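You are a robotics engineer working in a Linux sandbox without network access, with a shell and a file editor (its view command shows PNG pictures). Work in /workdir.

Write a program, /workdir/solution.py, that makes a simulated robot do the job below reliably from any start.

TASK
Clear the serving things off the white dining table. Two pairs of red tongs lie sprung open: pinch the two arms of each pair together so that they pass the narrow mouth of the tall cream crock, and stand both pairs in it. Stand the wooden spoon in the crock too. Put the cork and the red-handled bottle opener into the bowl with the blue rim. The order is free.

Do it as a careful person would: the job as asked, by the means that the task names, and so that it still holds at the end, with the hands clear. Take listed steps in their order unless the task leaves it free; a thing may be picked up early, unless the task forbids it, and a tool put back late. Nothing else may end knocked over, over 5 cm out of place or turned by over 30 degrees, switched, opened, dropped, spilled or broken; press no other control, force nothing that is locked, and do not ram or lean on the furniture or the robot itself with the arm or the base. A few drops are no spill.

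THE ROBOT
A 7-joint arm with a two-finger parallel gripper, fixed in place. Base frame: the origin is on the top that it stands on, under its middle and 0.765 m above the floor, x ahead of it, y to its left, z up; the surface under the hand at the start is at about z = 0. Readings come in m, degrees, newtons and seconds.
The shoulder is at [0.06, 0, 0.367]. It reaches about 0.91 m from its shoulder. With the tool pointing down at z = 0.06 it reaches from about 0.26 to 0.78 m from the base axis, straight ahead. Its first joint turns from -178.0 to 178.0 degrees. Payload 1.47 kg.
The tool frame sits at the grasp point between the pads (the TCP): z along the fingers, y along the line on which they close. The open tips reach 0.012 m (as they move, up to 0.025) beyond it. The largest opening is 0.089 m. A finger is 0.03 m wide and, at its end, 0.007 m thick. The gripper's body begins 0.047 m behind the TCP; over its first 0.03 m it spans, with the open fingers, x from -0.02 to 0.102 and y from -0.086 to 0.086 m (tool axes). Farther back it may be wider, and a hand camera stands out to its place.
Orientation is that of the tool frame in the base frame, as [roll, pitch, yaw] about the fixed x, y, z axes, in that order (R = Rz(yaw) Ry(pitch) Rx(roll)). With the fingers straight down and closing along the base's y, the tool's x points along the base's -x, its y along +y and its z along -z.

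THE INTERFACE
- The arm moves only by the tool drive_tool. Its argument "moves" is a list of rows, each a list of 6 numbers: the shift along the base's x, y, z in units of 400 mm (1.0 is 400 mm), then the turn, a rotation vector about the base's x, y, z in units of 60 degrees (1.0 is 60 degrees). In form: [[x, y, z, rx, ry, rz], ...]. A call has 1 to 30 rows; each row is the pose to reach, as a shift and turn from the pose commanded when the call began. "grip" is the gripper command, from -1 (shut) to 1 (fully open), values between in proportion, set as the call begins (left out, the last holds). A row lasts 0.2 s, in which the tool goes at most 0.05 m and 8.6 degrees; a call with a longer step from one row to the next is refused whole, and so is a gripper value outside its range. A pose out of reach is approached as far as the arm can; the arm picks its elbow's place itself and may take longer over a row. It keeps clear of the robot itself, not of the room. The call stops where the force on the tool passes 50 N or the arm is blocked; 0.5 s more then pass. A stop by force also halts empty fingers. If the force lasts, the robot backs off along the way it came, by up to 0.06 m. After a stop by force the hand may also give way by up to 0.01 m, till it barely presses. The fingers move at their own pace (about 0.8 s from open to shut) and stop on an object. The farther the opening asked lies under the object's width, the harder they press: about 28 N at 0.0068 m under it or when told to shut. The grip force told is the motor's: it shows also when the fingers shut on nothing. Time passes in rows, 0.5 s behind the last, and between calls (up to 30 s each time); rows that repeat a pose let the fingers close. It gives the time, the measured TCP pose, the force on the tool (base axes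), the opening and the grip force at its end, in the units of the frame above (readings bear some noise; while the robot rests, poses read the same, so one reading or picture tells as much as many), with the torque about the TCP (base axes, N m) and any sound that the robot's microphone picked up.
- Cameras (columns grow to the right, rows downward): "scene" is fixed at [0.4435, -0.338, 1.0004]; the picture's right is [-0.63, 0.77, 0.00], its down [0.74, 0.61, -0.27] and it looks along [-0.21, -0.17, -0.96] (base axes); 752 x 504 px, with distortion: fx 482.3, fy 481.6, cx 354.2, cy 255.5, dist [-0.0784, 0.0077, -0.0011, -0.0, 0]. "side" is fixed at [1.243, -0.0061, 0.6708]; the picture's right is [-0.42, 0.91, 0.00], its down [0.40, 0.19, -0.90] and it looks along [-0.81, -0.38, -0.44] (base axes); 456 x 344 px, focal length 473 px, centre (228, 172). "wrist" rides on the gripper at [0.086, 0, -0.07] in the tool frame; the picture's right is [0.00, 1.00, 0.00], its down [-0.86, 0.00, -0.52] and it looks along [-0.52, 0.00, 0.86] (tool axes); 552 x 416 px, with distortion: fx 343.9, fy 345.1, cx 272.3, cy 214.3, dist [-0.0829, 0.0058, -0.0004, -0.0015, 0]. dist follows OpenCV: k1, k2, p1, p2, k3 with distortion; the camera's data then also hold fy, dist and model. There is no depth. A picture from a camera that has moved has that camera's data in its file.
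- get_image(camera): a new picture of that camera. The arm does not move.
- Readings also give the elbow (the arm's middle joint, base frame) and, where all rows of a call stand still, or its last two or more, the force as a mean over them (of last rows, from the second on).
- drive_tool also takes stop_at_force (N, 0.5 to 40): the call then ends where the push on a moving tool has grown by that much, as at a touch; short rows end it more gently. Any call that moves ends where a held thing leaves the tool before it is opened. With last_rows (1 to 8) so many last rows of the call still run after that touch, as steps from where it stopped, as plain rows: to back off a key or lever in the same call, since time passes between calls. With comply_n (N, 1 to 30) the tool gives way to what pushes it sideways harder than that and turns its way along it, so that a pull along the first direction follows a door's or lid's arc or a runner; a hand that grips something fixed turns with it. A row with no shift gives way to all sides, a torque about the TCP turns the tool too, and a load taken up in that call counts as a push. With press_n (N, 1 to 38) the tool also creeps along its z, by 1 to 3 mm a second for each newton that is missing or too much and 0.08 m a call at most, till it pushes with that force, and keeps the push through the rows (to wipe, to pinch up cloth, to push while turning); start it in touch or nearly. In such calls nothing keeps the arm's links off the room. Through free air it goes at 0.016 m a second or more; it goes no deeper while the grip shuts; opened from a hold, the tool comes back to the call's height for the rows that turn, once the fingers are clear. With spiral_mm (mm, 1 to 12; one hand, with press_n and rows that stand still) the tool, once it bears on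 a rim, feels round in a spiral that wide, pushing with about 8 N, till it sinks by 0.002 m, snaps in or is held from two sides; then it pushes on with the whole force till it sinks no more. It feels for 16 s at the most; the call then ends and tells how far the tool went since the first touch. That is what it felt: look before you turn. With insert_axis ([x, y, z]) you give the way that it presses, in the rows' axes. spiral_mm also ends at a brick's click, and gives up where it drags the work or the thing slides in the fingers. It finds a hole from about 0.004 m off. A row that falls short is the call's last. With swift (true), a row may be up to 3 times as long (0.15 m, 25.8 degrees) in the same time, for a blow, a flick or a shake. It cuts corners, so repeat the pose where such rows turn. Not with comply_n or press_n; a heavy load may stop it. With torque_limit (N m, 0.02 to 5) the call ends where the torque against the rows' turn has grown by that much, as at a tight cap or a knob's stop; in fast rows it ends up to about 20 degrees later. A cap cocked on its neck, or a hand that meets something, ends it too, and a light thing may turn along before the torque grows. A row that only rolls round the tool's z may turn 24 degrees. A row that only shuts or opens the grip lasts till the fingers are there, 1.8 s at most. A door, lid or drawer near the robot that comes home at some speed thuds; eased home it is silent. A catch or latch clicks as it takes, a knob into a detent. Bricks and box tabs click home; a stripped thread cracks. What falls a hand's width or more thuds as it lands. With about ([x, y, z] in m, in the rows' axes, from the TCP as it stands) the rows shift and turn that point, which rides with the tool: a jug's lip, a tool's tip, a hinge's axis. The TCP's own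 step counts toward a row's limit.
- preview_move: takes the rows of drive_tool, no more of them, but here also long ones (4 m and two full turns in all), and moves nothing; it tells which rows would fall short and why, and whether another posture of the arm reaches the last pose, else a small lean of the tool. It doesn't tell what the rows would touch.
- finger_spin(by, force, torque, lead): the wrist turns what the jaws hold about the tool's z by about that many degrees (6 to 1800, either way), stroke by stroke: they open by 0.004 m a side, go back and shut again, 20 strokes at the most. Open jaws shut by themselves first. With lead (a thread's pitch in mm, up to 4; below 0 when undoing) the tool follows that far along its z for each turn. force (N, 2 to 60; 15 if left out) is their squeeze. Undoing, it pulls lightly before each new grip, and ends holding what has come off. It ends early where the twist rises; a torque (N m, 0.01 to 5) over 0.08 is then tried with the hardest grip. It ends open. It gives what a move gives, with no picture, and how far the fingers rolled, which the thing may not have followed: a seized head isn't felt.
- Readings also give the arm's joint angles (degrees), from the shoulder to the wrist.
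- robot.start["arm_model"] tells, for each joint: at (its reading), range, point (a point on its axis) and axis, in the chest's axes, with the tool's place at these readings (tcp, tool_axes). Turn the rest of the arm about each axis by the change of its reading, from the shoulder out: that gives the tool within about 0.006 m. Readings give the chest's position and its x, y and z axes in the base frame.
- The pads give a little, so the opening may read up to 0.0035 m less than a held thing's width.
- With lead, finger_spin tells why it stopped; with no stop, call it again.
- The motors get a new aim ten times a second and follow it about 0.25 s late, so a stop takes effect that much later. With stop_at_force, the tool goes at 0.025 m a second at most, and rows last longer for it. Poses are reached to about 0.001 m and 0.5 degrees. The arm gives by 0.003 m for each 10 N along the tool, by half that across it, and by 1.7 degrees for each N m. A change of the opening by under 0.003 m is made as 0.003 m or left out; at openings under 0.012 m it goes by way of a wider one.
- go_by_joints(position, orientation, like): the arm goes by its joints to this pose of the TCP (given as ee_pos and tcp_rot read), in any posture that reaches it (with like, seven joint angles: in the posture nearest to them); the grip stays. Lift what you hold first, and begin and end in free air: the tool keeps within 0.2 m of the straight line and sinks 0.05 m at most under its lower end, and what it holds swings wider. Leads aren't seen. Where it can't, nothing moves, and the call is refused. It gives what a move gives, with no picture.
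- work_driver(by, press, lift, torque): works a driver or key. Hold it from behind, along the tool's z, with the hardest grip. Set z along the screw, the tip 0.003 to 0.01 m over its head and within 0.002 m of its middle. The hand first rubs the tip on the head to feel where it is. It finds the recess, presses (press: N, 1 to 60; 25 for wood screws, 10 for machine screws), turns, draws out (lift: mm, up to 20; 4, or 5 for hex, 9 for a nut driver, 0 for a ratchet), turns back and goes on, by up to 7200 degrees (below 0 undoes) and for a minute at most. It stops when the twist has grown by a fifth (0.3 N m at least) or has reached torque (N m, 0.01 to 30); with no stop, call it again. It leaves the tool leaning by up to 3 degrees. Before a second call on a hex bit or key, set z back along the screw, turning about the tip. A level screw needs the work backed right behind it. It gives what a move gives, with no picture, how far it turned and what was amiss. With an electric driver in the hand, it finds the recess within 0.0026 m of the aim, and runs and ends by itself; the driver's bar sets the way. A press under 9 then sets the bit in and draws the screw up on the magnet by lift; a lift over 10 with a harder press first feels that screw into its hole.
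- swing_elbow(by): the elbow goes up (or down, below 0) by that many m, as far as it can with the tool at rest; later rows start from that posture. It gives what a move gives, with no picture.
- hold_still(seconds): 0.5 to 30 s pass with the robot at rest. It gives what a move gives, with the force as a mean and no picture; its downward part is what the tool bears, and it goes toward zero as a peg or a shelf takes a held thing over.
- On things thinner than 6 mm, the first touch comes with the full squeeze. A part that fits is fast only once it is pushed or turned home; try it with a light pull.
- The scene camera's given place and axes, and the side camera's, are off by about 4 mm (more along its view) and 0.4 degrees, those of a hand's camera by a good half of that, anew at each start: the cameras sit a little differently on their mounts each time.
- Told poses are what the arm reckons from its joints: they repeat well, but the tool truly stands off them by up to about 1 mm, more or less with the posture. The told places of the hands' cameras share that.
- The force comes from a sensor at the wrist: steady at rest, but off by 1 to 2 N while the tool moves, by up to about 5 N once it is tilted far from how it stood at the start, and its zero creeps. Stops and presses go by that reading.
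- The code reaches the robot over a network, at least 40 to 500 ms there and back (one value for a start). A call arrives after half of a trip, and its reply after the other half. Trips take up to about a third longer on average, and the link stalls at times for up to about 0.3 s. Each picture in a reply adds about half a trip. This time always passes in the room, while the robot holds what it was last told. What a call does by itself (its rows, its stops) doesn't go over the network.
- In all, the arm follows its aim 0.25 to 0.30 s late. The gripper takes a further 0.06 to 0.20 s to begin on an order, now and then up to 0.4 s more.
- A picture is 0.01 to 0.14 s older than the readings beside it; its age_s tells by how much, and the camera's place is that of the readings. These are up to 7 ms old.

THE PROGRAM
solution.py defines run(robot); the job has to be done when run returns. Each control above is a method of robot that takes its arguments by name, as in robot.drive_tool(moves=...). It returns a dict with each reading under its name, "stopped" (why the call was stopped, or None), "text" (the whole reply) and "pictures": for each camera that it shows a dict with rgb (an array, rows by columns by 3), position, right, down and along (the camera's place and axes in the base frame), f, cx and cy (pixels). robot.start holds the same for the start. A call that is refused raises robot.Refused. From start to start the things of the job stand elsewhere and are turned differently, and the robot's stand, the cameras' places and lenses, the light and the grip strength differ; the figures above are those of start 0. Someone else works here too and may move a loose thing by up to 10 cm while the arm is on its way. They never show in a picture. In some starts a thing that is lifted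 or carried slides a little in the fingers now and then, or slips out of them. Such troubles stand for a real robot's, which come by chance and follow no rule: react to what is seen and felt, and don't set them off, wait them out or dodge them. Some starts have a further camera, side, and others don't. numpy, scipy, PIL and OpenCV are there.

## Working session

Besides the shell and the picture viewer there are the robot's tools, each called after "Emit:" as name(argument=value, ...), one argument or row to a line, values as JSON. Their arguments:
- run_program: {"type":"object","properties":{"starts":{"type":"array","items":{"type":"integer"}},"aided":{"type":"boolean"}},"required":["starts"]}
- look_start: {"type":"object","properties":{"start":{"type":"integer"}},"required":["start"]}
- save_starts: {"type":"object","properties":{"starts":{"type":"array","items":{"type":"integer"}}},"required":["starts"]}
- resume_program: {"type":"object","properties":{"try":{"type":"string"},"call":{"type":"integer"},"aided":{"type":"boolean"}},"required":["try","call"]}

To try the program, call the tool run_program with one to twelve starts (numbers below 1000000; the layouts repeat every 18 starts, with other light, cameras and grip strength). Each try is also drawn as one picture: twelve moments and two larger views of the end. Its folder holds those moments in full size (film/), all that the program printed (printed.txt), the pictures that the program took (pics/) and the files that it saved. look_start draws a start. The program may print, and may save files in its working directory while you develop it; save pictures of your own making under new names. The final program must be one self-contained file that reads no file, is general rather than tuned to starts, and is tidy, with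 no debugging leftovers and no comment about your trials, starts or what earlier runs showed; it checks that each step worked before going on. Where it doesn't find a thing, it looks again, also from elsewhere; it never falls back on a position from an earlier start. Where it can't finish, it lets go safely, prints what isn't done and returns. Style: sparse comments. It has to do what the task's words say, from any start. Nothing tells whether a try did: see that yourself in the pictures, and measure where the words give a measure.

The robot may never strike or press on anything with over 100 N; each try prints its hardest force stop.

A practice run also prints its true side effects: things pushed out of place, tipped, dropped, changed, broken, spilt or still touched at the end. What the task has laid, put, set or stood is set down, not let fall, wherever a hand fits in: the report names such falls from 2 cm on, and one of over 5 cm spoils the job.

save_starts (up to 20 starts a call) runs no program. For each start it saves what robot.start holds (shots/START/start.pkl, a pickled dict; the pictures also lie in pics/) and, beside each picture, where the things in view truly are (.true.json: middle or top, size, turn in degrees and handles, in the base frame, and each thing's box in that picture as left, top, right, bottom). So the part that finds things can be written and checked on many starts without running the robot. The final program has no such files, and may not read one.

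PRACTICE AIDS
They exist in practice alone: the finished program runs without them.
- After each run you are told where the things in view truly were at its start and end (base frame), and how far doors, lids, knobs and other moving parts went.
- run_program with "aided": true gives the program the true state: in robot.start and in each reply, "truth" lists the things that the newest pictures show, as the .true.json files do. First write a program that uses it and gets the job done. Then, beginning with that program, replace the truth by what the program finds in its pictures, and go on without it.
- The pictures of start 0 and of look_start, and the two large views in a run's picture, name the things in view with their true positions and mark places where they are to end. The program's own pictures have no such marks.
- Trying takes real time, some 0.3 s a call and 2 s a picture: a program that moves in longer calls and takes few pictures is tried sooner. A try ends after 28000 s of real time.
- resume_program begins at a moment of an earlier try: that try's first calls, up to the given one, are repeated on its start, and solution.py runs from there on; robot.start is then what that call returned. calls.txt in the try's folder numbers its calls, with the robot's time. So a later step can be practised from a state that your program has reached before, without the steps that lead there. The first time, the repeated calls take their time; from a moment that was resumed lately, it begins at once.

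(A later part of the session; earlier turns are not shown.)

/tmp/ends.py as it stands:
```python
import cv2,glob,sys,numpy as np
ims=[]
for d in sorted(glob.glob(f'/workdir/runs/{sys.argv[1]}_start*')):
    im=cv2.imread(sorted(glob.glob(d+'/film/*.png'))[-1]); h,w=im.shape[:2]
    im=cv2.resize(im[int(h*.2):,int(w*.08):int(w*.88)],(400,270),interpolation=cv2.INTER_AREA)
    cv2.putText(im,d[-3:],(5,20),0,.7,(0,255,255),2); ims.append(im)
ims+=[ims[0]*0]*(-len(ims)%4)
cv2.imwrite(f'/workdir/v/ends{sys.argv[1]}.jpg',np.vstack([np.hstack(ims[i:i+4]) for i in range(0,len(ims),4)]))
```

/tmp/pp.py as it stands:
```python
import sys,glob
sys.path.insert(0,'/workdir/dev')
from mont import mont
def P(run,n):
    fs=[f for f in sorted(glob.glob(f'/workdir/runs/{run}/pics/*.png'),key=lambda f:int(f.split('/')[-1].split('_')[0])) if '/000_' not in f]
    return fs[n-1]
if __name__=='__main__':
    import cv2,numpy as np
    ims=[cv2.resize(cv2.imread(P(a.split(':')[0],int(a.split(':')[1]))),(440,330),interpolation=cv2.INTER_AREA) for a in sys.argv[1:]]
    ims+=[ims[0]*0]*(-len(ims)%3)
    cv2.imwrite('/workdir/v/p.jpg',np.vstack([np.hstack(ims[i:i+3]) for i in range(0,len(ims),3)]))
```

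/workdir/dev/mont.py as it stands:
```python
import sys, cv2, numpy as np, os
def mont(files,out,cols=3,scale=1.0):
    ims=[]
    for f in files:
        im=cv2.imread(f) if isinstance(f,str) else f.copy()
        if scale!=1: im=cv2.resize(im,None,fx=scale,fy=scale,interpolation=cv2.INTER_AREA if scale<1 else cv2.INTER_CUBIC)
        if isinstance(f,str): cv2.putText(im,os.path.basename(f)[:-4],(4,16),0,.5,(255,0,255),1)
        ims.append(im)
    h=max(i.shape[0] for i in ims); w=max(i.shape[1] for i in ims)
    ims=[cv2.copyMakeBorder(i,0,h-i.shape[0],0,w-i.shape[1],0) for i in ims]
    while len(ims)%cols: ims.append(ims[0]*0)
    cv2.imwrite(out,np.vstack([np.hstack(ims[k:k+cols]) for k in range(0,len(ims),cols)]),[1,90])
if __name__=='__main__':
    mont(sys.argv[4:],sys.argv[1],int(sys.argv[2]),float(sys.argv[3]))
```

Emit:
run_program(
  starts=[372,373,374,375,376,377,378,379,380],
)

```text
start 372: the program ran to its end; ended at 378 s after 150 calls; force stops 0; side effects: none; picture: runs/064_start372/film.png
truly, at the start (base frame, m): wine cork middle [0.409, -0.564, 0.022], turned -79.0 degrees; breakfast bowl middle [0.184, -0.778, 0.033], turned 135.0 degrees; bottle opener middle [0.028, -0.566, 0.012], turned 135.0 degrees; wooden spoon middle [0.184, -0.58, 0.008], turned -135.0 degrees; crock top [0.354, -0.636, 0.005], turned 135.0 degrees; tongs middle [0.41, -0.346, 0.013], turned -135.0 degrees; tongs middle [0.283, -0.304, 0.015], turned -135.0 degrees; tied bouquet middle [-0.007, -0.332, 0.214], turned 135.0 degrees; glass vase middle [-0.007, -0.332, 0.118], turned 135.0 degrees; utensil crock middle [0.354, -0.636, 0.101], turned 135.0 degrees
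truly, at the end (base frame, m): wine cork middle [0.168, -0.773, 0.018], turned 171.0 degrees; breakfast bowl middle [0.184, -0.778, 0.033], turned 135.0 degrees; bottle opener middle [0.179, -0.803, 0.05], turned -109.0 degrees; wooden spoon middle [0.38, -0.644, 0.15], turned 84.0 degrees; tongs middle [0.337, -0.626, 0.141], turned -49.0 degrees; tongs middle [0.34, -0.654, 0.14], turned 105.0 degrees; tied bouquet middle [-0.007, -0.332, 0.214], turned 135.0 degrees
truly, parts that move: remote channel button slides from 0 (shut) to 2 (open) mm: -0 at the start, -0 to -0 on the way, -0 at the end; remote power button slides from 0 (shut) to 2 (open) mm: -0 at the start, -0 to -0 on the way, -0 at the end
All done.

start 373: the program ran to its end; ended at 374 s after 146 calls; force stops 0; side effects: none; picture: runs/064_start373/film.png
truly, at the start (base frame, m): wine cork middle [0.399, -0.542, 0.022], turned 76.0 degrees; breakfast bowl middle [0.184, -0.778, 0.033], turned 135.0 degrees; bottle opener middle [0.028, -0.566, 0.012], turned 135.0 degrees; wooden spoon middle [0.184, -0.58, 0.008], turned -135.0 degrees; tongs middle [0.41, -0.346, 0.013], turned -135.0 degrees; tongs middle [0.283, -0.304, 0.015], turned -135.0 degrees; tied bouquet middle [-0.007, -0.332, 0.214], turned 135.0 degrees; utensil crock middle [0.437, -0.648, 0.101], turned -53.0 degrees; remote channel button middle [0.594, -0.507, 0.022], slid to -0.0 (shut 0.0, open 0.002); television remote middle [0.587, -0.488, 0.009], turned -160.0 degrees; glass vase middle [-0.007, -0.332, 0.118], turned 135.0 degrees; remote power button middle [0.607, -0.544, 0.022], slid to -0.0 (shut 0.0, open 0.002)
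truly, at the end (base frame, m): wine cork middle [0.161, -0.762, 0.031], turned 90.0 degrees; breakfast bowl middle [0.18, -0.774, 0.033], turned 137.0 degrees; bottle opener middle [0.168, -0.794, 0.05], turned -119.0 degrees; wooden spoon middle [0.455, -0.67, 0.151], turned 62.0 degrees; tongs middle [0.438, -0.663, 0.142], turned 146.0 degrees; tongs middle [0.428, -0.634, 0.143], turned -130.0 degrees
truly, parts that move: remote channel button slides from 0 (shut) to 2 (open) mm: -0 at the start, -0 to -0 on the way, -0 at the end; remote power button slides from 0 (shut) to 2 (open) mm: -0 at the start, -0 to -0 on the way, -0 at the end
All done.

start 374: the program ran to its end; ended at 319 s after 143 calls; force stops 0; side effects: none; picture: runs/064_start374/film.png
truly, at the start (base frame, m): wine cork middle [0.31, -0.482, 0.022], turned -130.0 degrees; breakfast bowl middle [0.148, -0.742, 0.033], turned 135.0 degrees; bottle opener middle [-0.007, -0.53, 0.012], turned 135.0 degrees; wooden spoon middle [0.149, -0.544, 0.008], turned -135.0 degrees; crock top [0.435, -0.545, 0.005], turned 10.0 degrees; tongs middle [0.375, -0.311, 0.013], turned -135.0 degrees; tongs middle [0.247, -0.268, 0.015], turned -135.0 degrees; tied bouquet middle [-0.042, -0.297, 0.214], turned 135.0 degrees; glass vase middle [-0.042, -0.297, 0.118], turned 135.0 degrees; utensil crock middle [0.435, -0.545, 0.101], turned 10.0 degrees
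truly, at the end (base frame, m): wine cork middle [0.134, -0.723, 0.033], turned -130.0 degrees; breakfast bowl middle [0.148, -0.742, 0.033], turned 135.0 degrees; bottle opener middle [0.136, -0.765, 0.051], turned -122.0 degrees; wooden spoon middle [0.438, -0.57, 0.152], turned 45.0 degrees; tongs middle [0.421, -0.556, 0.14], turned 107.0 degrees; tongs middle [0.418, -0.537, 0.141], turned -48.0 degrees; tied bouquet middle [-0.042, -0.297, 0.214], turned 135.0 degrees; glass vase middle [-0.042, -0.297, 0.118], turned 135.0 degrees
truly, parts that move: remote channel button slides from 0 (shut) to 2 (open) mm: -0 at the start, -0 to -0 on the way, -0 at the end; remote power button slides from 0 (shut) to 2 (open) mm: -0 at the start, -0 to -0 on the way, -0 at the end
All done.

start 375: the program ran to its end; ended at 431 s after 189 calls; force stops 0; side effects: none; picture: runs/064_start375/film.png
truly, at the start (base frame, m): wine cork middle [0.489, -0.571, 0.022], turned -121.0 degrees; breakfast bowl middle [0.148, -0.742, 0.033], turned 135.0 degrees; bottle opener middle [-0.007, -0.53, 0.012], turned 135.0 degrees; wooden spoon middle [0.148, -0.544, 0.008], turned -135.0 degrees; crock top [0.339, -0.535, 0.005], turned 109.0 degrees; tongs middle [0.375, -0.311, 0.013], turned -135.0 degrees; tongs middle [0.198, -0.309, 0.015], turned 47.0 degrees; tied bouquet middle [-0.042, -0.297, 0.214], turned 135.0 degrees; glass vase middle [-0.042, -0.297, 0.118], turned 135.0 degrees; utensil crock middle [0.339, -0.535, 0.101], turned 109.0 degrees
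truly, at the end (base frame, m): wine cork middle [0.138, -0.722, 0.033], turned -79.0 degrees; breakfast bowl middle [0.148, -0.742, 0.033], turned 135.0 degrees; bottle opener middle [0.131, -0.759, 0.05], turned -136.0 degrees; wooden spoon middle [0.37, -0.541, 0.152], turned -96.0 degrees; crock top [0.341, -0.536, 0.005], turned 112.0 degrees; tongs middle [0.322, -0.545, 0.14], turned 79.0 degrees; tongs middle [0.33, -0.516, 0.144], turned -83.0 degrees; tied bouquet middle [-0.042, -0.297, 0.214], turned 135.0 degrees
truly, parts that move: remote channel button slides from 0 (shut) to 2 (open) mm: -0 at the start, -0 to -0 on the way, -0 at the end; remote power button slides from 0 (shut) to 2 (open) mm: -0 at the start, -0 to -0 on the way, -0 at the end
bottle opener: it does not show in the bowl
All done.

start 376: the program ran to its end; ended at 372 s after 163 calls; force stops 0; side effects: none; picture: runs/064_start376/film.png
truly, at the start (base frame, m): wine cork middle [0.412, -0.477, 0.022], turned 91.0 degrees; breakfast bowl middle [0.184, -0.778, 0.033], turned 135.0 degrees; bottle opener middle [0.028, -0.566, 0.012], turned 135.0 degrees; wooden spoon middle [0.184, -0.58, 0.008], turned -135.0 degrees; tongs middle [0.41, -0.346, 0.013], turned -135.0 degrees; tongs middle [0.283, -0.304, 0.015], turned -135.0 degrees; tied bouquet middle [-0.007, -0.332, 0.214], turned 135.0 degrees; utensil crock middle [0.46, -0.6, 0.101], turned -32.0 degrees; glass vase middle [-0.007, -0.332, 0.118], turned 135.0 degrees; television remote middle [0.587, -0.488, 0.009], turned -160.0 degrees; remote channel button middle [0.594, -0.507, 0.022], slid to -0.0 (shut 0.0, open 0.002)
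truly, at the end (base frame, m): wine cork middle [0.18, -0.753, 0.029], turned 21.0 degrees; breakfast bowl middle [0.183, -0.776, 0.033], turned 135.0 degrees; bottle opener middle [0.202, -0.773, 0.054], turned -166.0 degrees; wooden spoon middle [0.475, -0.62, 0.152], turned -169.0 degrees; tongs middle [0.452, -0.588, 0.143], turned -132.0 degrees; tongs middle [0.446, -0.612, 0.142], turned 128.0 degrees; tied bouquet middle [-0.007, -0.332, 0.214], turned 135.0 degrees; glass vase middle [-0.007, -0.332, 0.118], turned 135.0 degrees
truly, parts that move: remote channel button slides from 0 (shut) to 2 (open) mm: -0 at the start, -0 to -0 on the way, -0 at the end; remote power button slides from 0 (shut) to 2 (open) mm: -0 at the start, -0 to -0 on the way, -0 at the end
All done.

start 377: the program ran to its end; ended at 328 s after 149 calls; force stops 0; side effects: none; picture: runs/064_start377/film.png
truly, at the start (base frame, m): wine cork middle [0.405, -0.538, 0.022], turned 145.0 degrees; breakfast bowl middle [0.184, -0.778, 0.033], turned 135.0 degrees; bottle opener middle [0.028, -0.566, 0.012], turned 135.0 degrees; wooden spoon middle [0.184, -0.58, 0.008], turned -135.0 degrees; crock top [0.515, -0.655, 0.005], turned -87.0 degrees; tongs middle [0.41, -0.346, 0.013], turned -135.0 degrees; tongs middle [0.283, -0.304, 0.015], turned -135.0 degrees; tied bouquet middle [-0.007, -0.332, 0.214], turned 135.0 degrees; utensil crock middle [0.515, -0.655, 0.101], turned -87.0 degrees; glass vase middle [-0.007, -0.332, 0.118], turned 135.0 degrees; remote channel button middle [0.594, -0.507, 0.022], slid to -0.0 (shut 0.0, open 0.002); television remote middle [0.587, -0.488, 0.009], turned -160.0 degrees; remote power button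 middle [0.607, -0.544, 0.022], slid to -0.0 (shut 0.0, open 0.002)
truly, at the end (base frame, m): wine cork middle [0.172, -0.759, 0.029], turned 90.0 degrees; breakfast bowl middle [0.184, -0.778, 0.033], turned 135.0 degrees; bottle opener middle [0.177, -0.802, 0.05], turned -121.0 degrees; wooden spoon middle [0.526, -0.677, 0.152], turned 139.0 degrees; crock top [0.516, -0.656, 0.005], turned -87.0 degrees; tongs middle [0.499, -0.643, 0.14], turned 14.0 degrees; tongs middle [0.504, -0.667, 0.14], turned 107.0 degrees
truly, parts that move: remote channel button slides from 0 (shut) to 2 (open) mm: -0 at the start, -0 to -0 on the way, -0 at the end; remote power button slides from 0 (shut) to 2 (open) mm: -0 at the start, -0 to -0 on the way, -0 at the end
All done.

start 378: the program ran to its end; ended at 367 s after 166 calls; force stops 0; side effects: none; picture: runs/064_start378/film.png
truly, at the start (base frame, m): wine cork middle [0.552, -0.615, 0.022], turned 37.0 degrees; breakfast bowl middle [0.219, -0.813, 0.033], turned 135.0 degrees; bottle opener middle [0.064, -0.601, 0.012], turned 135.0 degrees; wooden spoon middle [0.219, -0.615, 0.008], turned -135.0 degrees; crock top [0.466, -0.667, 0.005], turned -153.0 degrees; tongs middle [0.446, -0.381, 0.013], turned -135.0 degrees; tongs middle [0.276, -0.388, 0.015], turned -131.0 degrees; tied bouquet middle [0.028, -0.368, 0.214], turned 135.0 degrees; glass vase middle [0.028, -0.368, 0.118], turned 135.0 degrees; utensil crock middle [0.466, -0.667, 0.101], turned -153.0 degrees
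truly, at the end (base frame, m): wine cork middle [0.211, -0.787, 0.033], turned -16.0 degrees; breakfast bowl middle [0.22, -0.809, 0.033], turned 142.0 degrees; bottle opener middle [0.237, -0.795, 0.052], turned -142.0 degrees; wooden spoon middle [0.482, -0.685, 0.153], turned 138.0 degrees; tongs middle [0.45, -0.653, 0.14], turned -10.0 degrees; tongs middle [0.456, -0.678, 0.14], turned 111.0 degrees
truly, parts that move: remote channel button slides from 0 (shut) to 2 (open) mm: -0 at the start, -0 to -0 on the way, -0 at the end; remote power button slides from 0 (shut) to 2 (open) mm: -0 at the start, -0 to -0 on the way, -0 at the end
All done.

start 379: the simulator could not run this start; take another

start 380: the program ran to its end; ended at 437 s after 186 calls; force stops 0; side effects: none; picture: runs/064_start380/film.png
truly, at the start (base frame, m): wine cork middle [0.462, -0.721, 0.022], turned 51.0 degrees; breakfast bowl middle [0.219, -0.813, 0.033], turned 135.0 degrees; bottle opener middle [0.064, -0.601, 0.012], turned 135.0 degrees; wooden spoon middle [0.219, -0.615, 0.008], turned -135.0 degrees; tongs middle [0.446, -0.381, 0.013], turned -135.0 degrees; tongs middle [0.318, -0.339, 0.015], turned -135.0 degrees; tied bouquet middle [0.028, -0.368, 0.214], turned 135.0 degrees; glass vase middle [0.028, -0.368, 0.118], turned 135.0 degrees; utensil crock middle [0.402, -0.581, 0.101], turned 55.0 degrees
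truly, at the end (base frame, m): wine cork middle [0.202, -0.801, 0.019], turned -25.0 degrees; breakfast bowl middle [0.219, -0.812, 0.033], turned 136.0 degrees; bottle opener middle [0.21, -0.835, 0.05], turned -115.0 degrees; wooden spoon middle [0.417, -0.603, 0.152], turned 132.0 degrees; tongs middle [0.386, -0.566, 0.141], turned -57.0 degrees; tongs middle [0.394, -0.595, 0.14], turned 120.0 degrees; tied bouquet middle [0.028, -0.368, 0.214], turned 135.0 degrees; glass vase middle [0.028, -0.368, 0.118], turned 135.0 degrees
truly, parts that move: remote channel button slides from 0 (shut) to 2 (open) mm: -0 at the start, -0 to -0 on the way, -0 at the end; remote power button slides from 0 (shut) to 2 (open) mm: -0 at the start, -0 to -0 on the way, -0 at the end
All done.
```

```bash
cd /workdir; cmp solution.py /tmp/final_v6.py && echo same; ls -d runs/064_*; ls -R runs/064_start379 2>/dev/null | head; python3 /tmp/ends.py 064
```

```text
same
runs/064_start372
runs/064_start373
runs/064_start374
runs/064_start375
runs/064_start376
runs/064_start377
runs/064_start378
runs/064_start380
```

View /workdir/v/ends064.jpg

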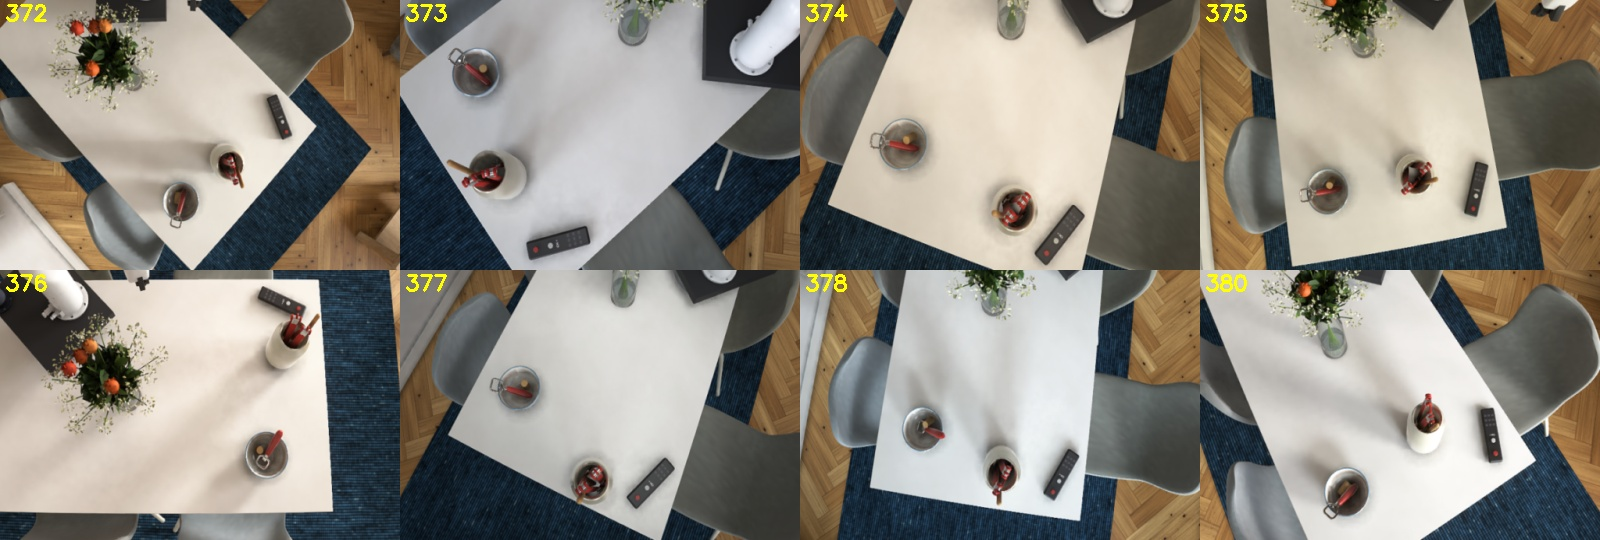

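Emit:
run_program(
  starts=[381,382,383,384,385,386,387,388,389,397],
)

```text
start 381: the program ran to its end; ended at 346 s after 149 calls; force stops 0; side effects: none; picture: runs/065_start381/film.png
truly, at the start (base frame, m): wine cork middle [0.64, 0.013, 0.022], turned -147.0 degrees; breakfast bowl middle [0.68, -0.42, 0.033], turned 180.0 degrees; bottle opener middle [0.42, -0.38, 0.012], turned 180.0 degrees; wooden spoon middle [0.54, -0.28, 0.008], turned -90.0 degrees; crock top [0.706, -0.103, 0.005], turned -95.0 degrees; tongs middle [0.535, 0.045, 0.013], turned -90.0 degrees; tongs middle [0.415, -0.015, 0.015], turned -90.0 degrees; utensil crock middle [0.706, -0.103, 0.101], turned -95.0 degrees; tied bouquet middle [0.23, -0.24, 0.214], turned 180.0 degrees; television remote middle [0.76, 0.07, 0.009], turned -115.0 degrees; remote channel button middle [0.778, 0.061, 0.022], slid to -0.0 (shut 0.0, open 0.002); glass vase middle [0.23, -0.24, 0.118], turned 180.0 degrees
truly, at the end (base frame, m): wine cork middle [0.649, -0.404, 0.031], turned 21.0 degrees; breakfast bowl middle [0.68, -0.42, 0.033], turned -180.0 degrees; bottle opener middle [0.682, -0.444, 0.05], turned -91.0 degrees; wooden spoon middle [0.721, -0.122, 0.152], turned 140.0 degrees; tongs middle [0.683, -0.094, 0.14], turned 28.0 degrees; tongs middle [0.698, -0.118, 0.14], turned 128.0 degrees; tied bouquet middle [0.23, -0.24, 0.214], turned 180.0 degrees
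truly, parts that move: remote channel button slides from 0 (shut) to 2 (open) mm: -0 at the start, -0 to -0 on the way, -0 at the end; remote power button slides from 0 (shut) to 2 (open) mm: -0 at the start, -0 to -0 on the way, -0 at the end
All done.

start 382: the program ran to its end; ended at 346 s after 167 calls; force stops 0; side effects: none; picture: runs/065_start382/film.png
truly, at the start (base frame, m): wine cork middle [0.424, -0.455, 0.022], turned -82.0 degrees; breakfast bowl middle [0.184, -0.778, 0.033], turned 135.0 degrees; bottle opener middle [0.028, -0.566, 0.012], turned 135.0 degrees; wooden spoon middle [0.184, -0.58, 0.008], turned -135.0 degrees; crock top [0.419, -0.61, 0.005], turned -6.0 degrees; tongs middle [0.41, -0.346, 0.013], turned -135.0 degrees; tongs middle [0.283, -0.304, 0.015], turned -135.0 degrees; tied bouquet middle [-0.007, -0.332, 0.214], turned 135.0 degrees; glass vase middle [-0.007, -0.332, 0.118], turned 135.0 degrees; utensil crock middle [0.419, -0.61, 0.101], turned -6.0 degrees
truly, at the end (base frame, m): wine cork middle [0.169, -0.758, 0.029], turned -122.0 degrees; breakfast bowl middle [0.183, -0.776, 0.033], turned 135.0 degrees; bottle opener middle [0.171, -0.8, 0.051], turned -121.0 degrees; wooden spoon middle [0.431, -0.632, 0.151], turned 57.0 degrees; tongs middle [0.409, -0.626, 0.14], turned 121.0 degrees; tongs middle [0.4, -0.601, 0.141], turned -13.0 degrees; tied bouquet middle [-0.007, -0.332, 0.214], turned 135.0 degrees; glass vase middle [-0.007, -0.332, 0.118], turned 135.0 degrees
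truly, parts that move: remote channel button slides from 0 (shut) to 2 (open) mm: -0 at the start, -0 to -0 on the way, -0 at the end; remote power button slides from 0 (shut) to 2 (open) mm: -0 at the start, -0 to -0 on the way, -0 at the end
All done.

start 383: the program ran to its end; ended at 363 s after 161 calls; force stops 0; side effects: none; picture: runs/065_start383/film.png
truly, at the start (base frame, m): wine cork middle [0.32, -0.464, 0.022], turned -2.0 degrees; breakfast bowl middle [0.148, -0.742, 0.033], turned 135.0 degrees; bottle opener middle [-0.007, -0.53, 0.012], turned 135.0 degrees; wooden spoon middle [0.148, -0.544, 0.008], turned -135.0 degrees; crock top [0.396, -0.537, 0.005], turned -139.0 degrees; tongs middle [0.375, -0.311, 0.013], turned -135.0 degrees; tongs middle [0.247, -0.268, 0.015], turned -135.0 degrees; tied bouquet middle [-0.042, -0.297, 0.214], turned 135.0 degrees; glass vase middle [-0.042, -0.297, 0.118], turned 135.0 degrees; utensil crock middle [0.396, -0.537, 0.101], turned -139.0 degrees
truly, at the end (base frame, m): wine cork middle [0.147, -0.717, 0.033], turned 12.0 degrees; breakfast bowl middle [0.15, -0.741, 0.033], turned 135.0 degrees; bottle opener middle [0.134, -0.759, 0.05], turned -136.0 degrees; wooden spoon middle [0.413, -0.554, 0.153], turned 161.0 degrees; tongs middle [0.376, -0.522, 0.142], turned -25.0 degrees; tongs middle [0.382, -0.548, 0.14], turned 110.0 degrees; tied bouquet middle [-0.042, -0.297, 0.214], turned 135.0 degrees; glass vase middle [-0.042, -0.297, 0.118], turned 135.0 degrees
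truly, parts that move: remote channel button slides from 0 (shut) to 2 (open) mm: -0 at the start, -0 to -0 on the way, -0 at the end; remote power button slides from 0 (shut) to 2 (open) mm: -0 at the start, -0 to -0 on the way, -0 at the end
All done.

start 384: the program ran to its end; ended at 461 s after 210 calls; force stops 0; side effects: none; picture: runs/065_start384/film.png
truly, at the start (base frame, m): wine cork middle [0.445, -0.711, 0.022], turned 71.0 degrees; breakfast bowl middle [0.184, -0.778, 0.033], turned 135.0 degrees; bottle opener middle [0.028, -0.566, 0.012], turned 135.0 degrees; wooden spoon middle [0.184, -0.58, 0.008], turned -135.0 degrees; crock top [0.354, -0.636, 0.005], turned 135.0 degrees; tongs middle [0.434, -0.514, 0.015], turned 135.0 degrees; tongs middle [0.283, -0.304, 0.015], turned -135.0 degrees; tied bouquet middle [-0.007, -0.332, 0.214], turned 135.0 degrees; glass vase middle [-0.007, -0.332, 0.118], turned 135.0 degrees
truly, at the end (base frame, m): wine cork middle [0.179, -0.753, 0.033], turned 88.0 degrees; breakfast bowl middle [0.184, -0.778, 0.033], turned 135.0 degrees; bottle opener middle [0.203, -0.775, 0.054], turned -164.0 degrees; wooden spoon middle [0.375, -0.661, 0.154], turned 176.0 degrees; tongs middle [0.339, -0.625, 0.141], turned -52.0 degrees; tongs middle [0.34, -0.65, 0.14], turned 99.0 degrees; tied bouquet middle [-0.007, -0.332, 0.214], turned 135.0 degrees; glass vase middle [-0.007, -0.332, 0.118], turned 135.0 degrees
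truly, parts that move: remote channel button slides from 0 (shut) to 2 (open) mm: -0 at the start, -0 to -0 on the way, -0 at the end; remote power button slides from 0 (shut) to 2 (open) mm: -0 at the start, -0 to -0 on the way, -0 at the end
All done.

start 385: the program ran to its end; ended at 356 s after 151 calls; force stops 0; side effects: none; picture: runs/065_start385/film.png
truly, at the start (base frame, m): wine cork middle [0.434, -0.444, 0.022], turned 13.0 degrees; breakfast bowl middle [0.184, -0.778, 0.033], turned 135.0 degrees; bottle opener middle [0.028, -0.566, 0.012], turned 135.0 degrees; wooden spoon middle [0.184, -0.58, 0.008], turned -135.0 degrees; tongs middle [0.41, -0.346, 0.013], turned -135.0 degrees; tongs middle [0.283, -0.304, 0.015], turned -135.0 degrees; utensil crock middle [0.475, -0.574, 0.101], turned -59.0 degrees; tied bouquet middle [-0.007, -0.332, 0.214], turned 135.0 degrees; television remote middle [0.587, -0.488, 0.009], turned -160.0 degrees; remote channel button middle [0.594, -0.507, 0.022], slid to -0.0 (shut 0.0, open 0.002); remote power button middle [0.607, -0.544, 0.022], slid to -0.0 (shut 0.0, open 0.002); glass vase middle [-0.007, -0.332, 0.118], turned 135.0 degrees
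truly, at the end (base frame, m): wine cork middle [0.161, -0.772, 0.029], turned -73.0 degrees; breakfast bowl middle [0.183, -0.777, 0.033], turned 135.0 degrees; bottle opener middle [0.178, -0.801, 0.05], turned -109.0 degrees; wooden spoon middle [0.481, -0.597, 0.152], turned 143.0 degrees; tongs middle [0.461, -0.577, 0.141], turned 125.0 degrees; tongs middle [0.455, -0.56, 0.141], turned 24.0 degrees; tied bouquet middle [-0.007, -0.332, 0.214], turned 135.0 degrees; glass vase middle [-0.007, -0.332, 0.118], turned 135.0 degrees
truly, parts that move: remote channel button slides from 0 (shut) to 2 (open) mm: -0 at the start, -0 to -0 on the way, -0 at the end; remote power button slides from 0 (shut) to 2 (open) mm: -0 at the start, -0 to -0 on the way, -0 at the end
All done.

start 386: the program ran to its end; ended at 399 s after 175 calls; force stops 0; side effects: none; picture: runs/065_start386/film.png
truly, at the start (base frame, m): wine cork middle [0.494, -0.482, 0.022], turned 85.0 degrees; breakfast bowl middle [0.219, -0.813, 0.033], turned 135.0 degrees; bottle opener middle [0.064, -0.601, 0.012], turned 135.0 degrees; wooden spoon middle [0.219, -0.615, 0.008], turned -135.0 degrees; crock top [0.414, -0.59, 0.005], turned -129.0 degrees; tongs middle [0.446, -0.381, 0.013], turned -135.0 degrees; tongs middle [0.285, -0.399, 0.015], turned -153.0 degrees; tied bouquet middle [0.028, -0.368, 0.214], turned 135.0 degrees; glass vase middle [0.028, -0.368, 0.118], turned 135.0 degrees
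truly, at the end (base frame, m): wine cork middle [0.207, -0.777, 0.044], turned 50.0 degrees; breakfast bowl middle [0.219, -0.813, 0.033], turned 135.0 degrees; bottle opener middle [0.213, -0.839, 0.051], turned -104.0 degrees; wooden spoon middle [0.434, -0.614, 0.153], turned -173.0 degrees; tongs middle [0.402, -0.6, 0.14], turned 100.0 degrees; tongs middle [0.402, -0.579, 0.14], turned -32.0 degrees; tied bouquet middle [0.028, -0.368, 0.214], turned 135.0 degrees
truly, parts that move: remote channel button slides from 0 (shut) to 2 (open) mm: -0 at the start, -0 to -0 on the way, -0 at the end; remote power button slides from 0 (shut) to 2 (open) mm: -0 at the start, -0 to -0 on the way, -0 at the end
wooden spoon: it slipped out of the fingers
All done.

start 387: the program ran to its end; ended at 338 s after 147 calls; force stops 0; side effects: none; picture: runs/065_start387/film.png
truly, at the start (base frame, m): wine cork middle [0.404, -0.442, 0.022], turned 60.0 degrees; breakfast bowl middle [0.184, -0.778, 0.033], turned 135.0 degrees; bottle opener middle [0.028, -0.566, 0.012], turned 135.0 degrees; wooden spoon middle [0.184, -0.58, 0.008], turned -135.0 degrees; crock top [0.537, -0.638, 0.005], turned 25.0 degrees; tongs middle [0.41, -0.346, 0.013], turned -135.0 degrees; tongs middle [0.283, -0.304, 0.015], turned -135.0 degrees; tied bouquet middle [-0.007, -0.332, 0.214], turned 135.0 degrees; glass vase middle [-0.007, -0.332, 0.118], turned 135.0 degrees; television remote middle [0.587, -0.488, 0.009], turned -160.0 degrees; remote channel button middle [0.594, -0.507, 0.022], slid to -0.0 (shut 0.0, open 0.002); utensil crock middle [0.537, -0.638, 0.101], turned 25.0 degrees; remote power button middle [0.607, -0.544, 0.022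], slid to -0.0 (shut 0.0, open 0.002)
truly, at the end (base frame, m): wine cork middle [0.159, -0.766, 0.031], turned -15.0 degrees; breakfast bowl middle [0.179, -0.776, 0.033], turned 135.0 degrees; bottle opener middle [0.166, -0.797, 0.05], turned -121.0 degrees; wooden spoon middle [0.541, -0.656, 0.15], turned 48.0 degrees; tongs middle [0.524, -0.647, 0.14], turned 119.0 degrees; tongs middle [0.516, -0.624, 0.14], turned -1.0 degrees
truly, parts that move: remote channel button slides from 0 (shut) to 2 (open) mm: -0 at the start, -0 to -0 on the way, -0 at the end; remote power button slides from 0 (shut) to 2 (open) mm: -0 at the start, -0 to -0 on the way, -0 at the end
All done.

start 388: the program ran to its end; ended at 337 s after 147 calls; force stops 0; side effects: none; picture: runs/065_start388/film.png
truly, at the start (base frame, m): wine cork middle [0.421, -0.413, 0.022], turned -102.0 degrees; breakfast bowl middle [0.148, -0.742, 0.033], turned 135.0 degrees; bottle opener middle [-0.007, -0.53, 0.012], turned 135.0 degrees; wooden spoon middle [0.149, -0.544, 0.008], turned -135.0 degrees; crock top [0.404, -0.598, 0.005], turned -46.0 degrees; tongs middle [0.375, -0.311, 0.013], turned -135.0 degrees; tongs middle [0.247, -0.268, 0.015], turned -135.0 degrees; tied bouquet middle [-0.042, -0.297, 0.214], turned 135.0 degrees; glass vase middle [-0.042, -0.297, 0.118], turned 135.0 degrees; utensil crock middle [0.404, -0.598, 0.101], turned -46.0 degrees
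truly, at the end (base frame, m): wine cork middle [0.146, -0.719, 0.022], turned -175.0 degrees; breakfast bowl middle [0.147, -0.74, 0.033], turned 136.0 degrees; bottle opener middle [0.134, -0.762, 0.05], turned -136.0 degrees; wooden spoon middle [0.411, -0.623, 0.153], turned 101.0 degrees; crock top [0.405, -0.599, 0.005], turned -45.0 degrees; tongs middle [0.396, -0.619, 0.141], turned 137.0 degrees; tongs middle [0.387, -0.598, 0.141], turned -118.0 degrees; tied bouquet middle [-0.042, -0.297, 0.214], turned 135.0 degrees; glass vase middle [-0.042, -0.297, 0.118], turned 135.0 degrees
truly, parts that move: remote power button slides from 0 (shut) to 2 (open) mm: -0 at the start, -0 to -0 on the way, -0 at the end; remote channel button slides from 0 (shut) to 2 (open) mm: -0 at the start, -0 to -0 on the way, -0 at the end
All done.

start 389: the program ran to its end; ended at 370 s after 150 calls; force stops 0; side effects: none; picture: runs/065_start389/film.png
truly, at the start (base frame, m): wine cork middle [0.211, -0.446, 0.022], turned 55.0 degrees; breakfast bowl middle [0.184, -0.778, 0.033], turned 135.0 degrees; bottle opener middle [0.028, -0.566, 0.012], turned 135.0 degrees; wooden spoon middle [0.184, -0.58, 0.008], turned -135.0 degrees; tongs middle [0.41, -0.346, 0.013], turned -135.0 degrees; tongs middle [0.283, -0.304, 0.015], turned -135.0 degrees; tied bouquet middle [-0.007, -0.332, 0.214], turned 135.0 degrees; glass vase middle [-0.007, -0.332, 0.118], turned 135.0 degrees
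truly, at the end (base frame, m): wine cork middle [0.159, -0.766, 0.029], turned 105.0 degrees; breakfast bowl middle [0.178, -0.774, 0.033], turned 136.0 degrees; bottle opener middle [0.165, -0.795, 0.05], turned -123.0 degrees; wooden spoon middle [0.499, -0.621, 0.152], turned -178.0 degrees; tongs middle [0.462, -0.592, 0.141], turned -71.0 degrees; tongs middle [0.464, -0.615, 0.14], turned 106.0 degrees; tied bouquet middle [-0.007, -0.332, 0.214], turned 135.0 degrees
truly, parts that move: remote channel button slides from 0 (shut) to 2 (open) mm: -0 at the start, -0 to -0 on the way, -0 at the end; remote power button slides from 0 (shut) to 2 (open) mm: -0 at the start, -0 to -0 on the way, -0 at the end
All done.

start 397: the program ran to its end; ended at 352 s after 150 calls; force stops 0; side effects: none; picture: runs/065_start397/film.png
truly, at the start (base frame, m): wine cork middle [0.394, -0.429, 0.022], turned 47.0 degrees; breakfast bowl middle [0.184, -0.778, 0.033], turned 135.0 degrees; bottle opener middle [0.028, -0.566, 0.012], turned 135.0 degrees; wooden spoon middle [0.184, -0.58, 0.008], turned -135.0 degrees; tongs middle [0.41, -0.346, 0.013], turned -135.0 degrees; tongs middle [0.283, -0.304, 0.015], turned -135.0 degrees; tied bouquet middle [-0.007, -0.332, 0.214], turned 135.0 degrees; glass vase middle [-0.007, -0.332, 0.118], turned 135.0 degrees; utensil crock middle [0.456, -0.622, 0.101], turned -77.0 degrees
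truly, at the end (base frame, m): wine cork middle [0.159, -0.764, 0.029], turned -15.0 degrees; breakfast bowl middle [0.179, -0.774, 0.033], turned 135.0 degrees; bottle opener middle [0.166, -0.796, 0.05], turned -122.0 degrees; wooden spoon middle [0.479, -0.634, 0.154], turned 177.0 degrees; tongs middle [0.445, -0.637, 0.14], turned 124.0 degrees; tongs middle [0.436, -0.616, 0.14], turned 32.0 degrees; tied bouquet middle [-0.007, -0.332, 0.214], turned 135.0 degrees
truly, parts that move: remote power button slides from 0 (shut) to 2 (open) mm: -0 at the start, -0 to -0 on the way, -0 at the end; remote channel button slides from 0 (shut) to 2 (open) mm: -0 at the start, -0 to -0 on the way, -0 at the end
All done.
```

```bash
cd /workdir; cmp solution.py runs/065_start397/solution.py && echo same; python3 /tmp/ends.py 065; for d in runs/064_* runs/065_*; do echo "$d: $(tr '\n' '|' < $d/printed.txt)"; done; ls runs/065_start386/pics | grep png | tr '\n' ' '
```

```text
same
runs/064_start372: All done.|
runs/064_start373: All done.|
runs/064_start374: All done.|
runs/064_start375: bottle opener: it does not show in the bowl|All done.|
runs/064_start376: All done.|
runs/064_start377: All done.|
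runs/064_start378: All done.|
runs/064_start380: All done.|
runs/065_start381: All done.|
runs/065_start382: All done.|
runs/065_start383: All done.|
runs/065_start384: All done.|
runs/065_start385: All done.|
runs/065_start386: wooden spoon: it slipped out of the fingers|All done.|
runs/065_start387: All done.|
runs/065_start388: All done.|
runs/065_start389: All done.|
runs/065_start397: All done.|
000_scene.png 000_side.png 000_wrist.png 002_scene.png 005_scene.png 014_wrist.png 018_wrist.png 024_scene.png 033_wrist.png 036_wrist.png 038_wrist.png 042_wrist.png 045_wrist.png 051_wrist.png 056_wrist.png 060_wrist.png 068_scene.png 072_wrist.png 075_wrist.png 084_wrist.png 089_wrist.png 092_wrist.png 101_scene.png 105_wrist.png 107_wrist.png 113_scene.png 120_wrist.png 122_wrist.png 125_wrist.png 131_wrist.png 134_wrist.png 140_wrist.png 148_scene.png 151_wrist.png 153_wrist.png 157_wrist.png 162_wrist.png 166_wrist.png 172_wrist.png 177_scene.png 182_wrist.png 184_wrist.png 188_wrist.png 191_wrist.png 194_wrist.png 200_wrist.png 205_scene.png 
```

View /workdir/v/ends065.jpg

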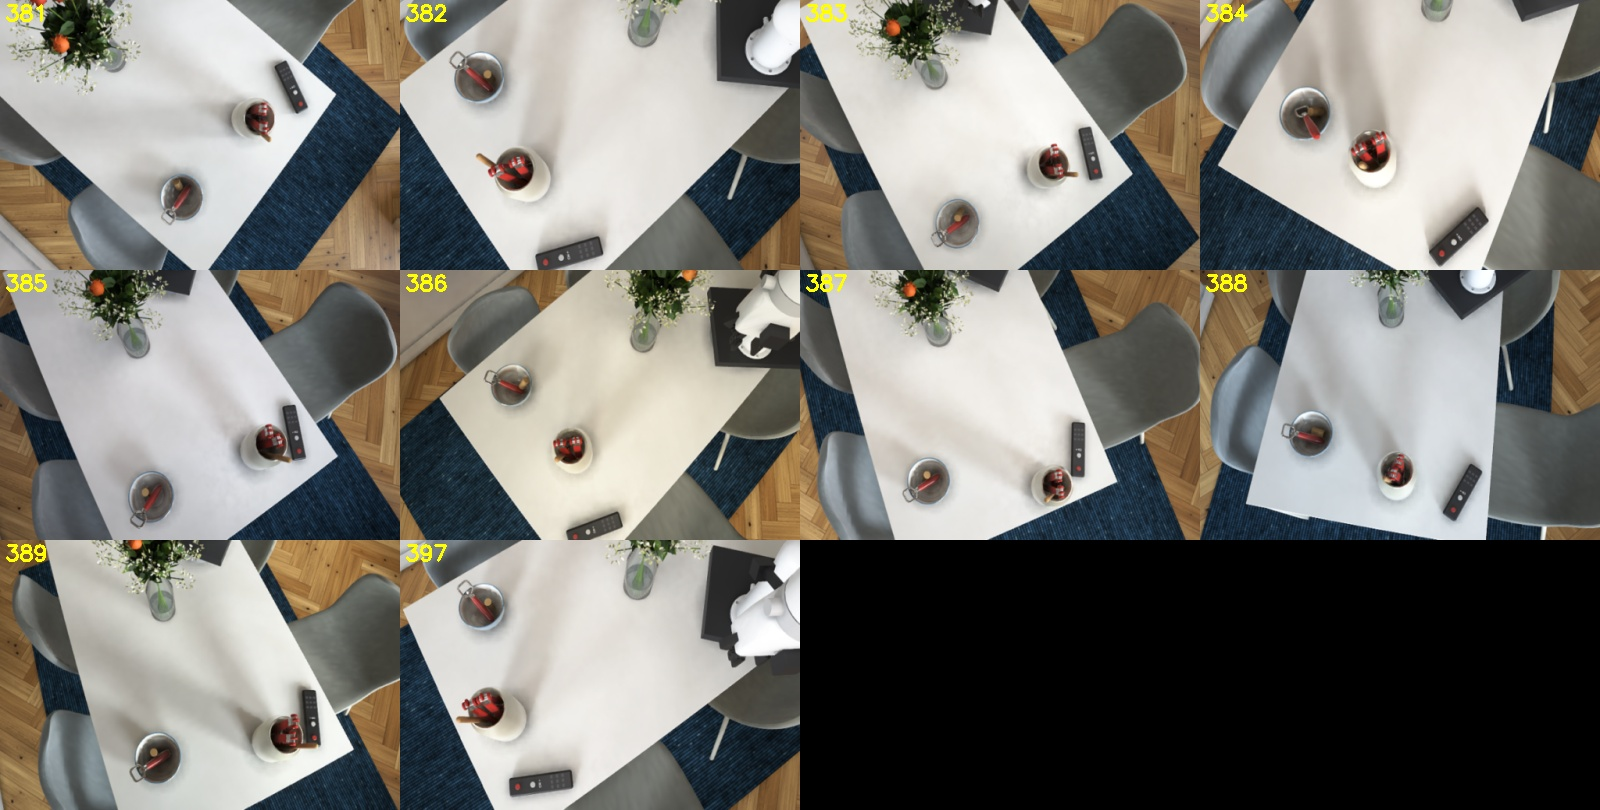

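```bash
cd /workdir; ls runs/064_start375/pics | grep png | head -20 | tr '\n' ' '; python3 /tmp/pp.py 064_start375:9 064_start375:11 064_start375:12 064_start375:13 065_start386:22 065_start386:23
```

```text
000_scene.png 000_side.png 000_wrist.png 002_scene.png 005_scene.png 011_wrist.png 015_wrist.png 018_scene.png 029_wrist.png 032_wrist.png 034_wrist.png 041_wrist.png 043_wrist.png 051_wrist.png 057_wrist.png 060_wrist.png 066_scene.png 073_wrist.png 076_wrist.png 083_wrist.png 
```

View /workdir/v/p.jpg

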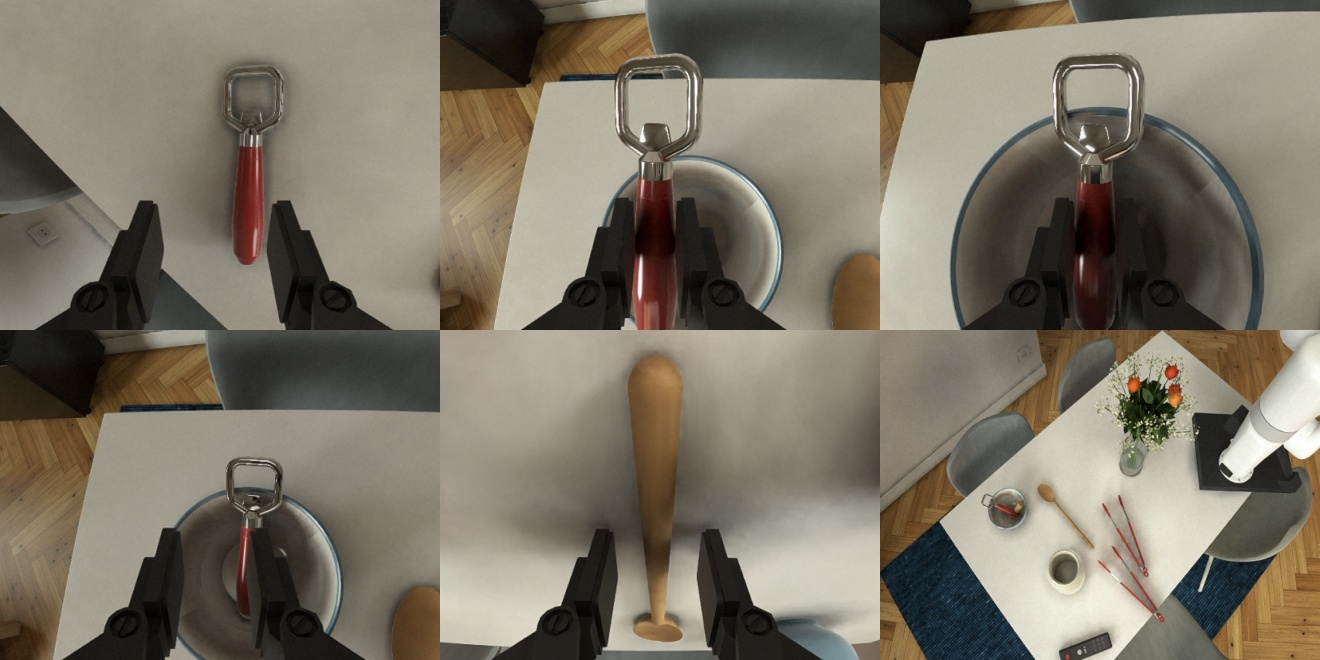

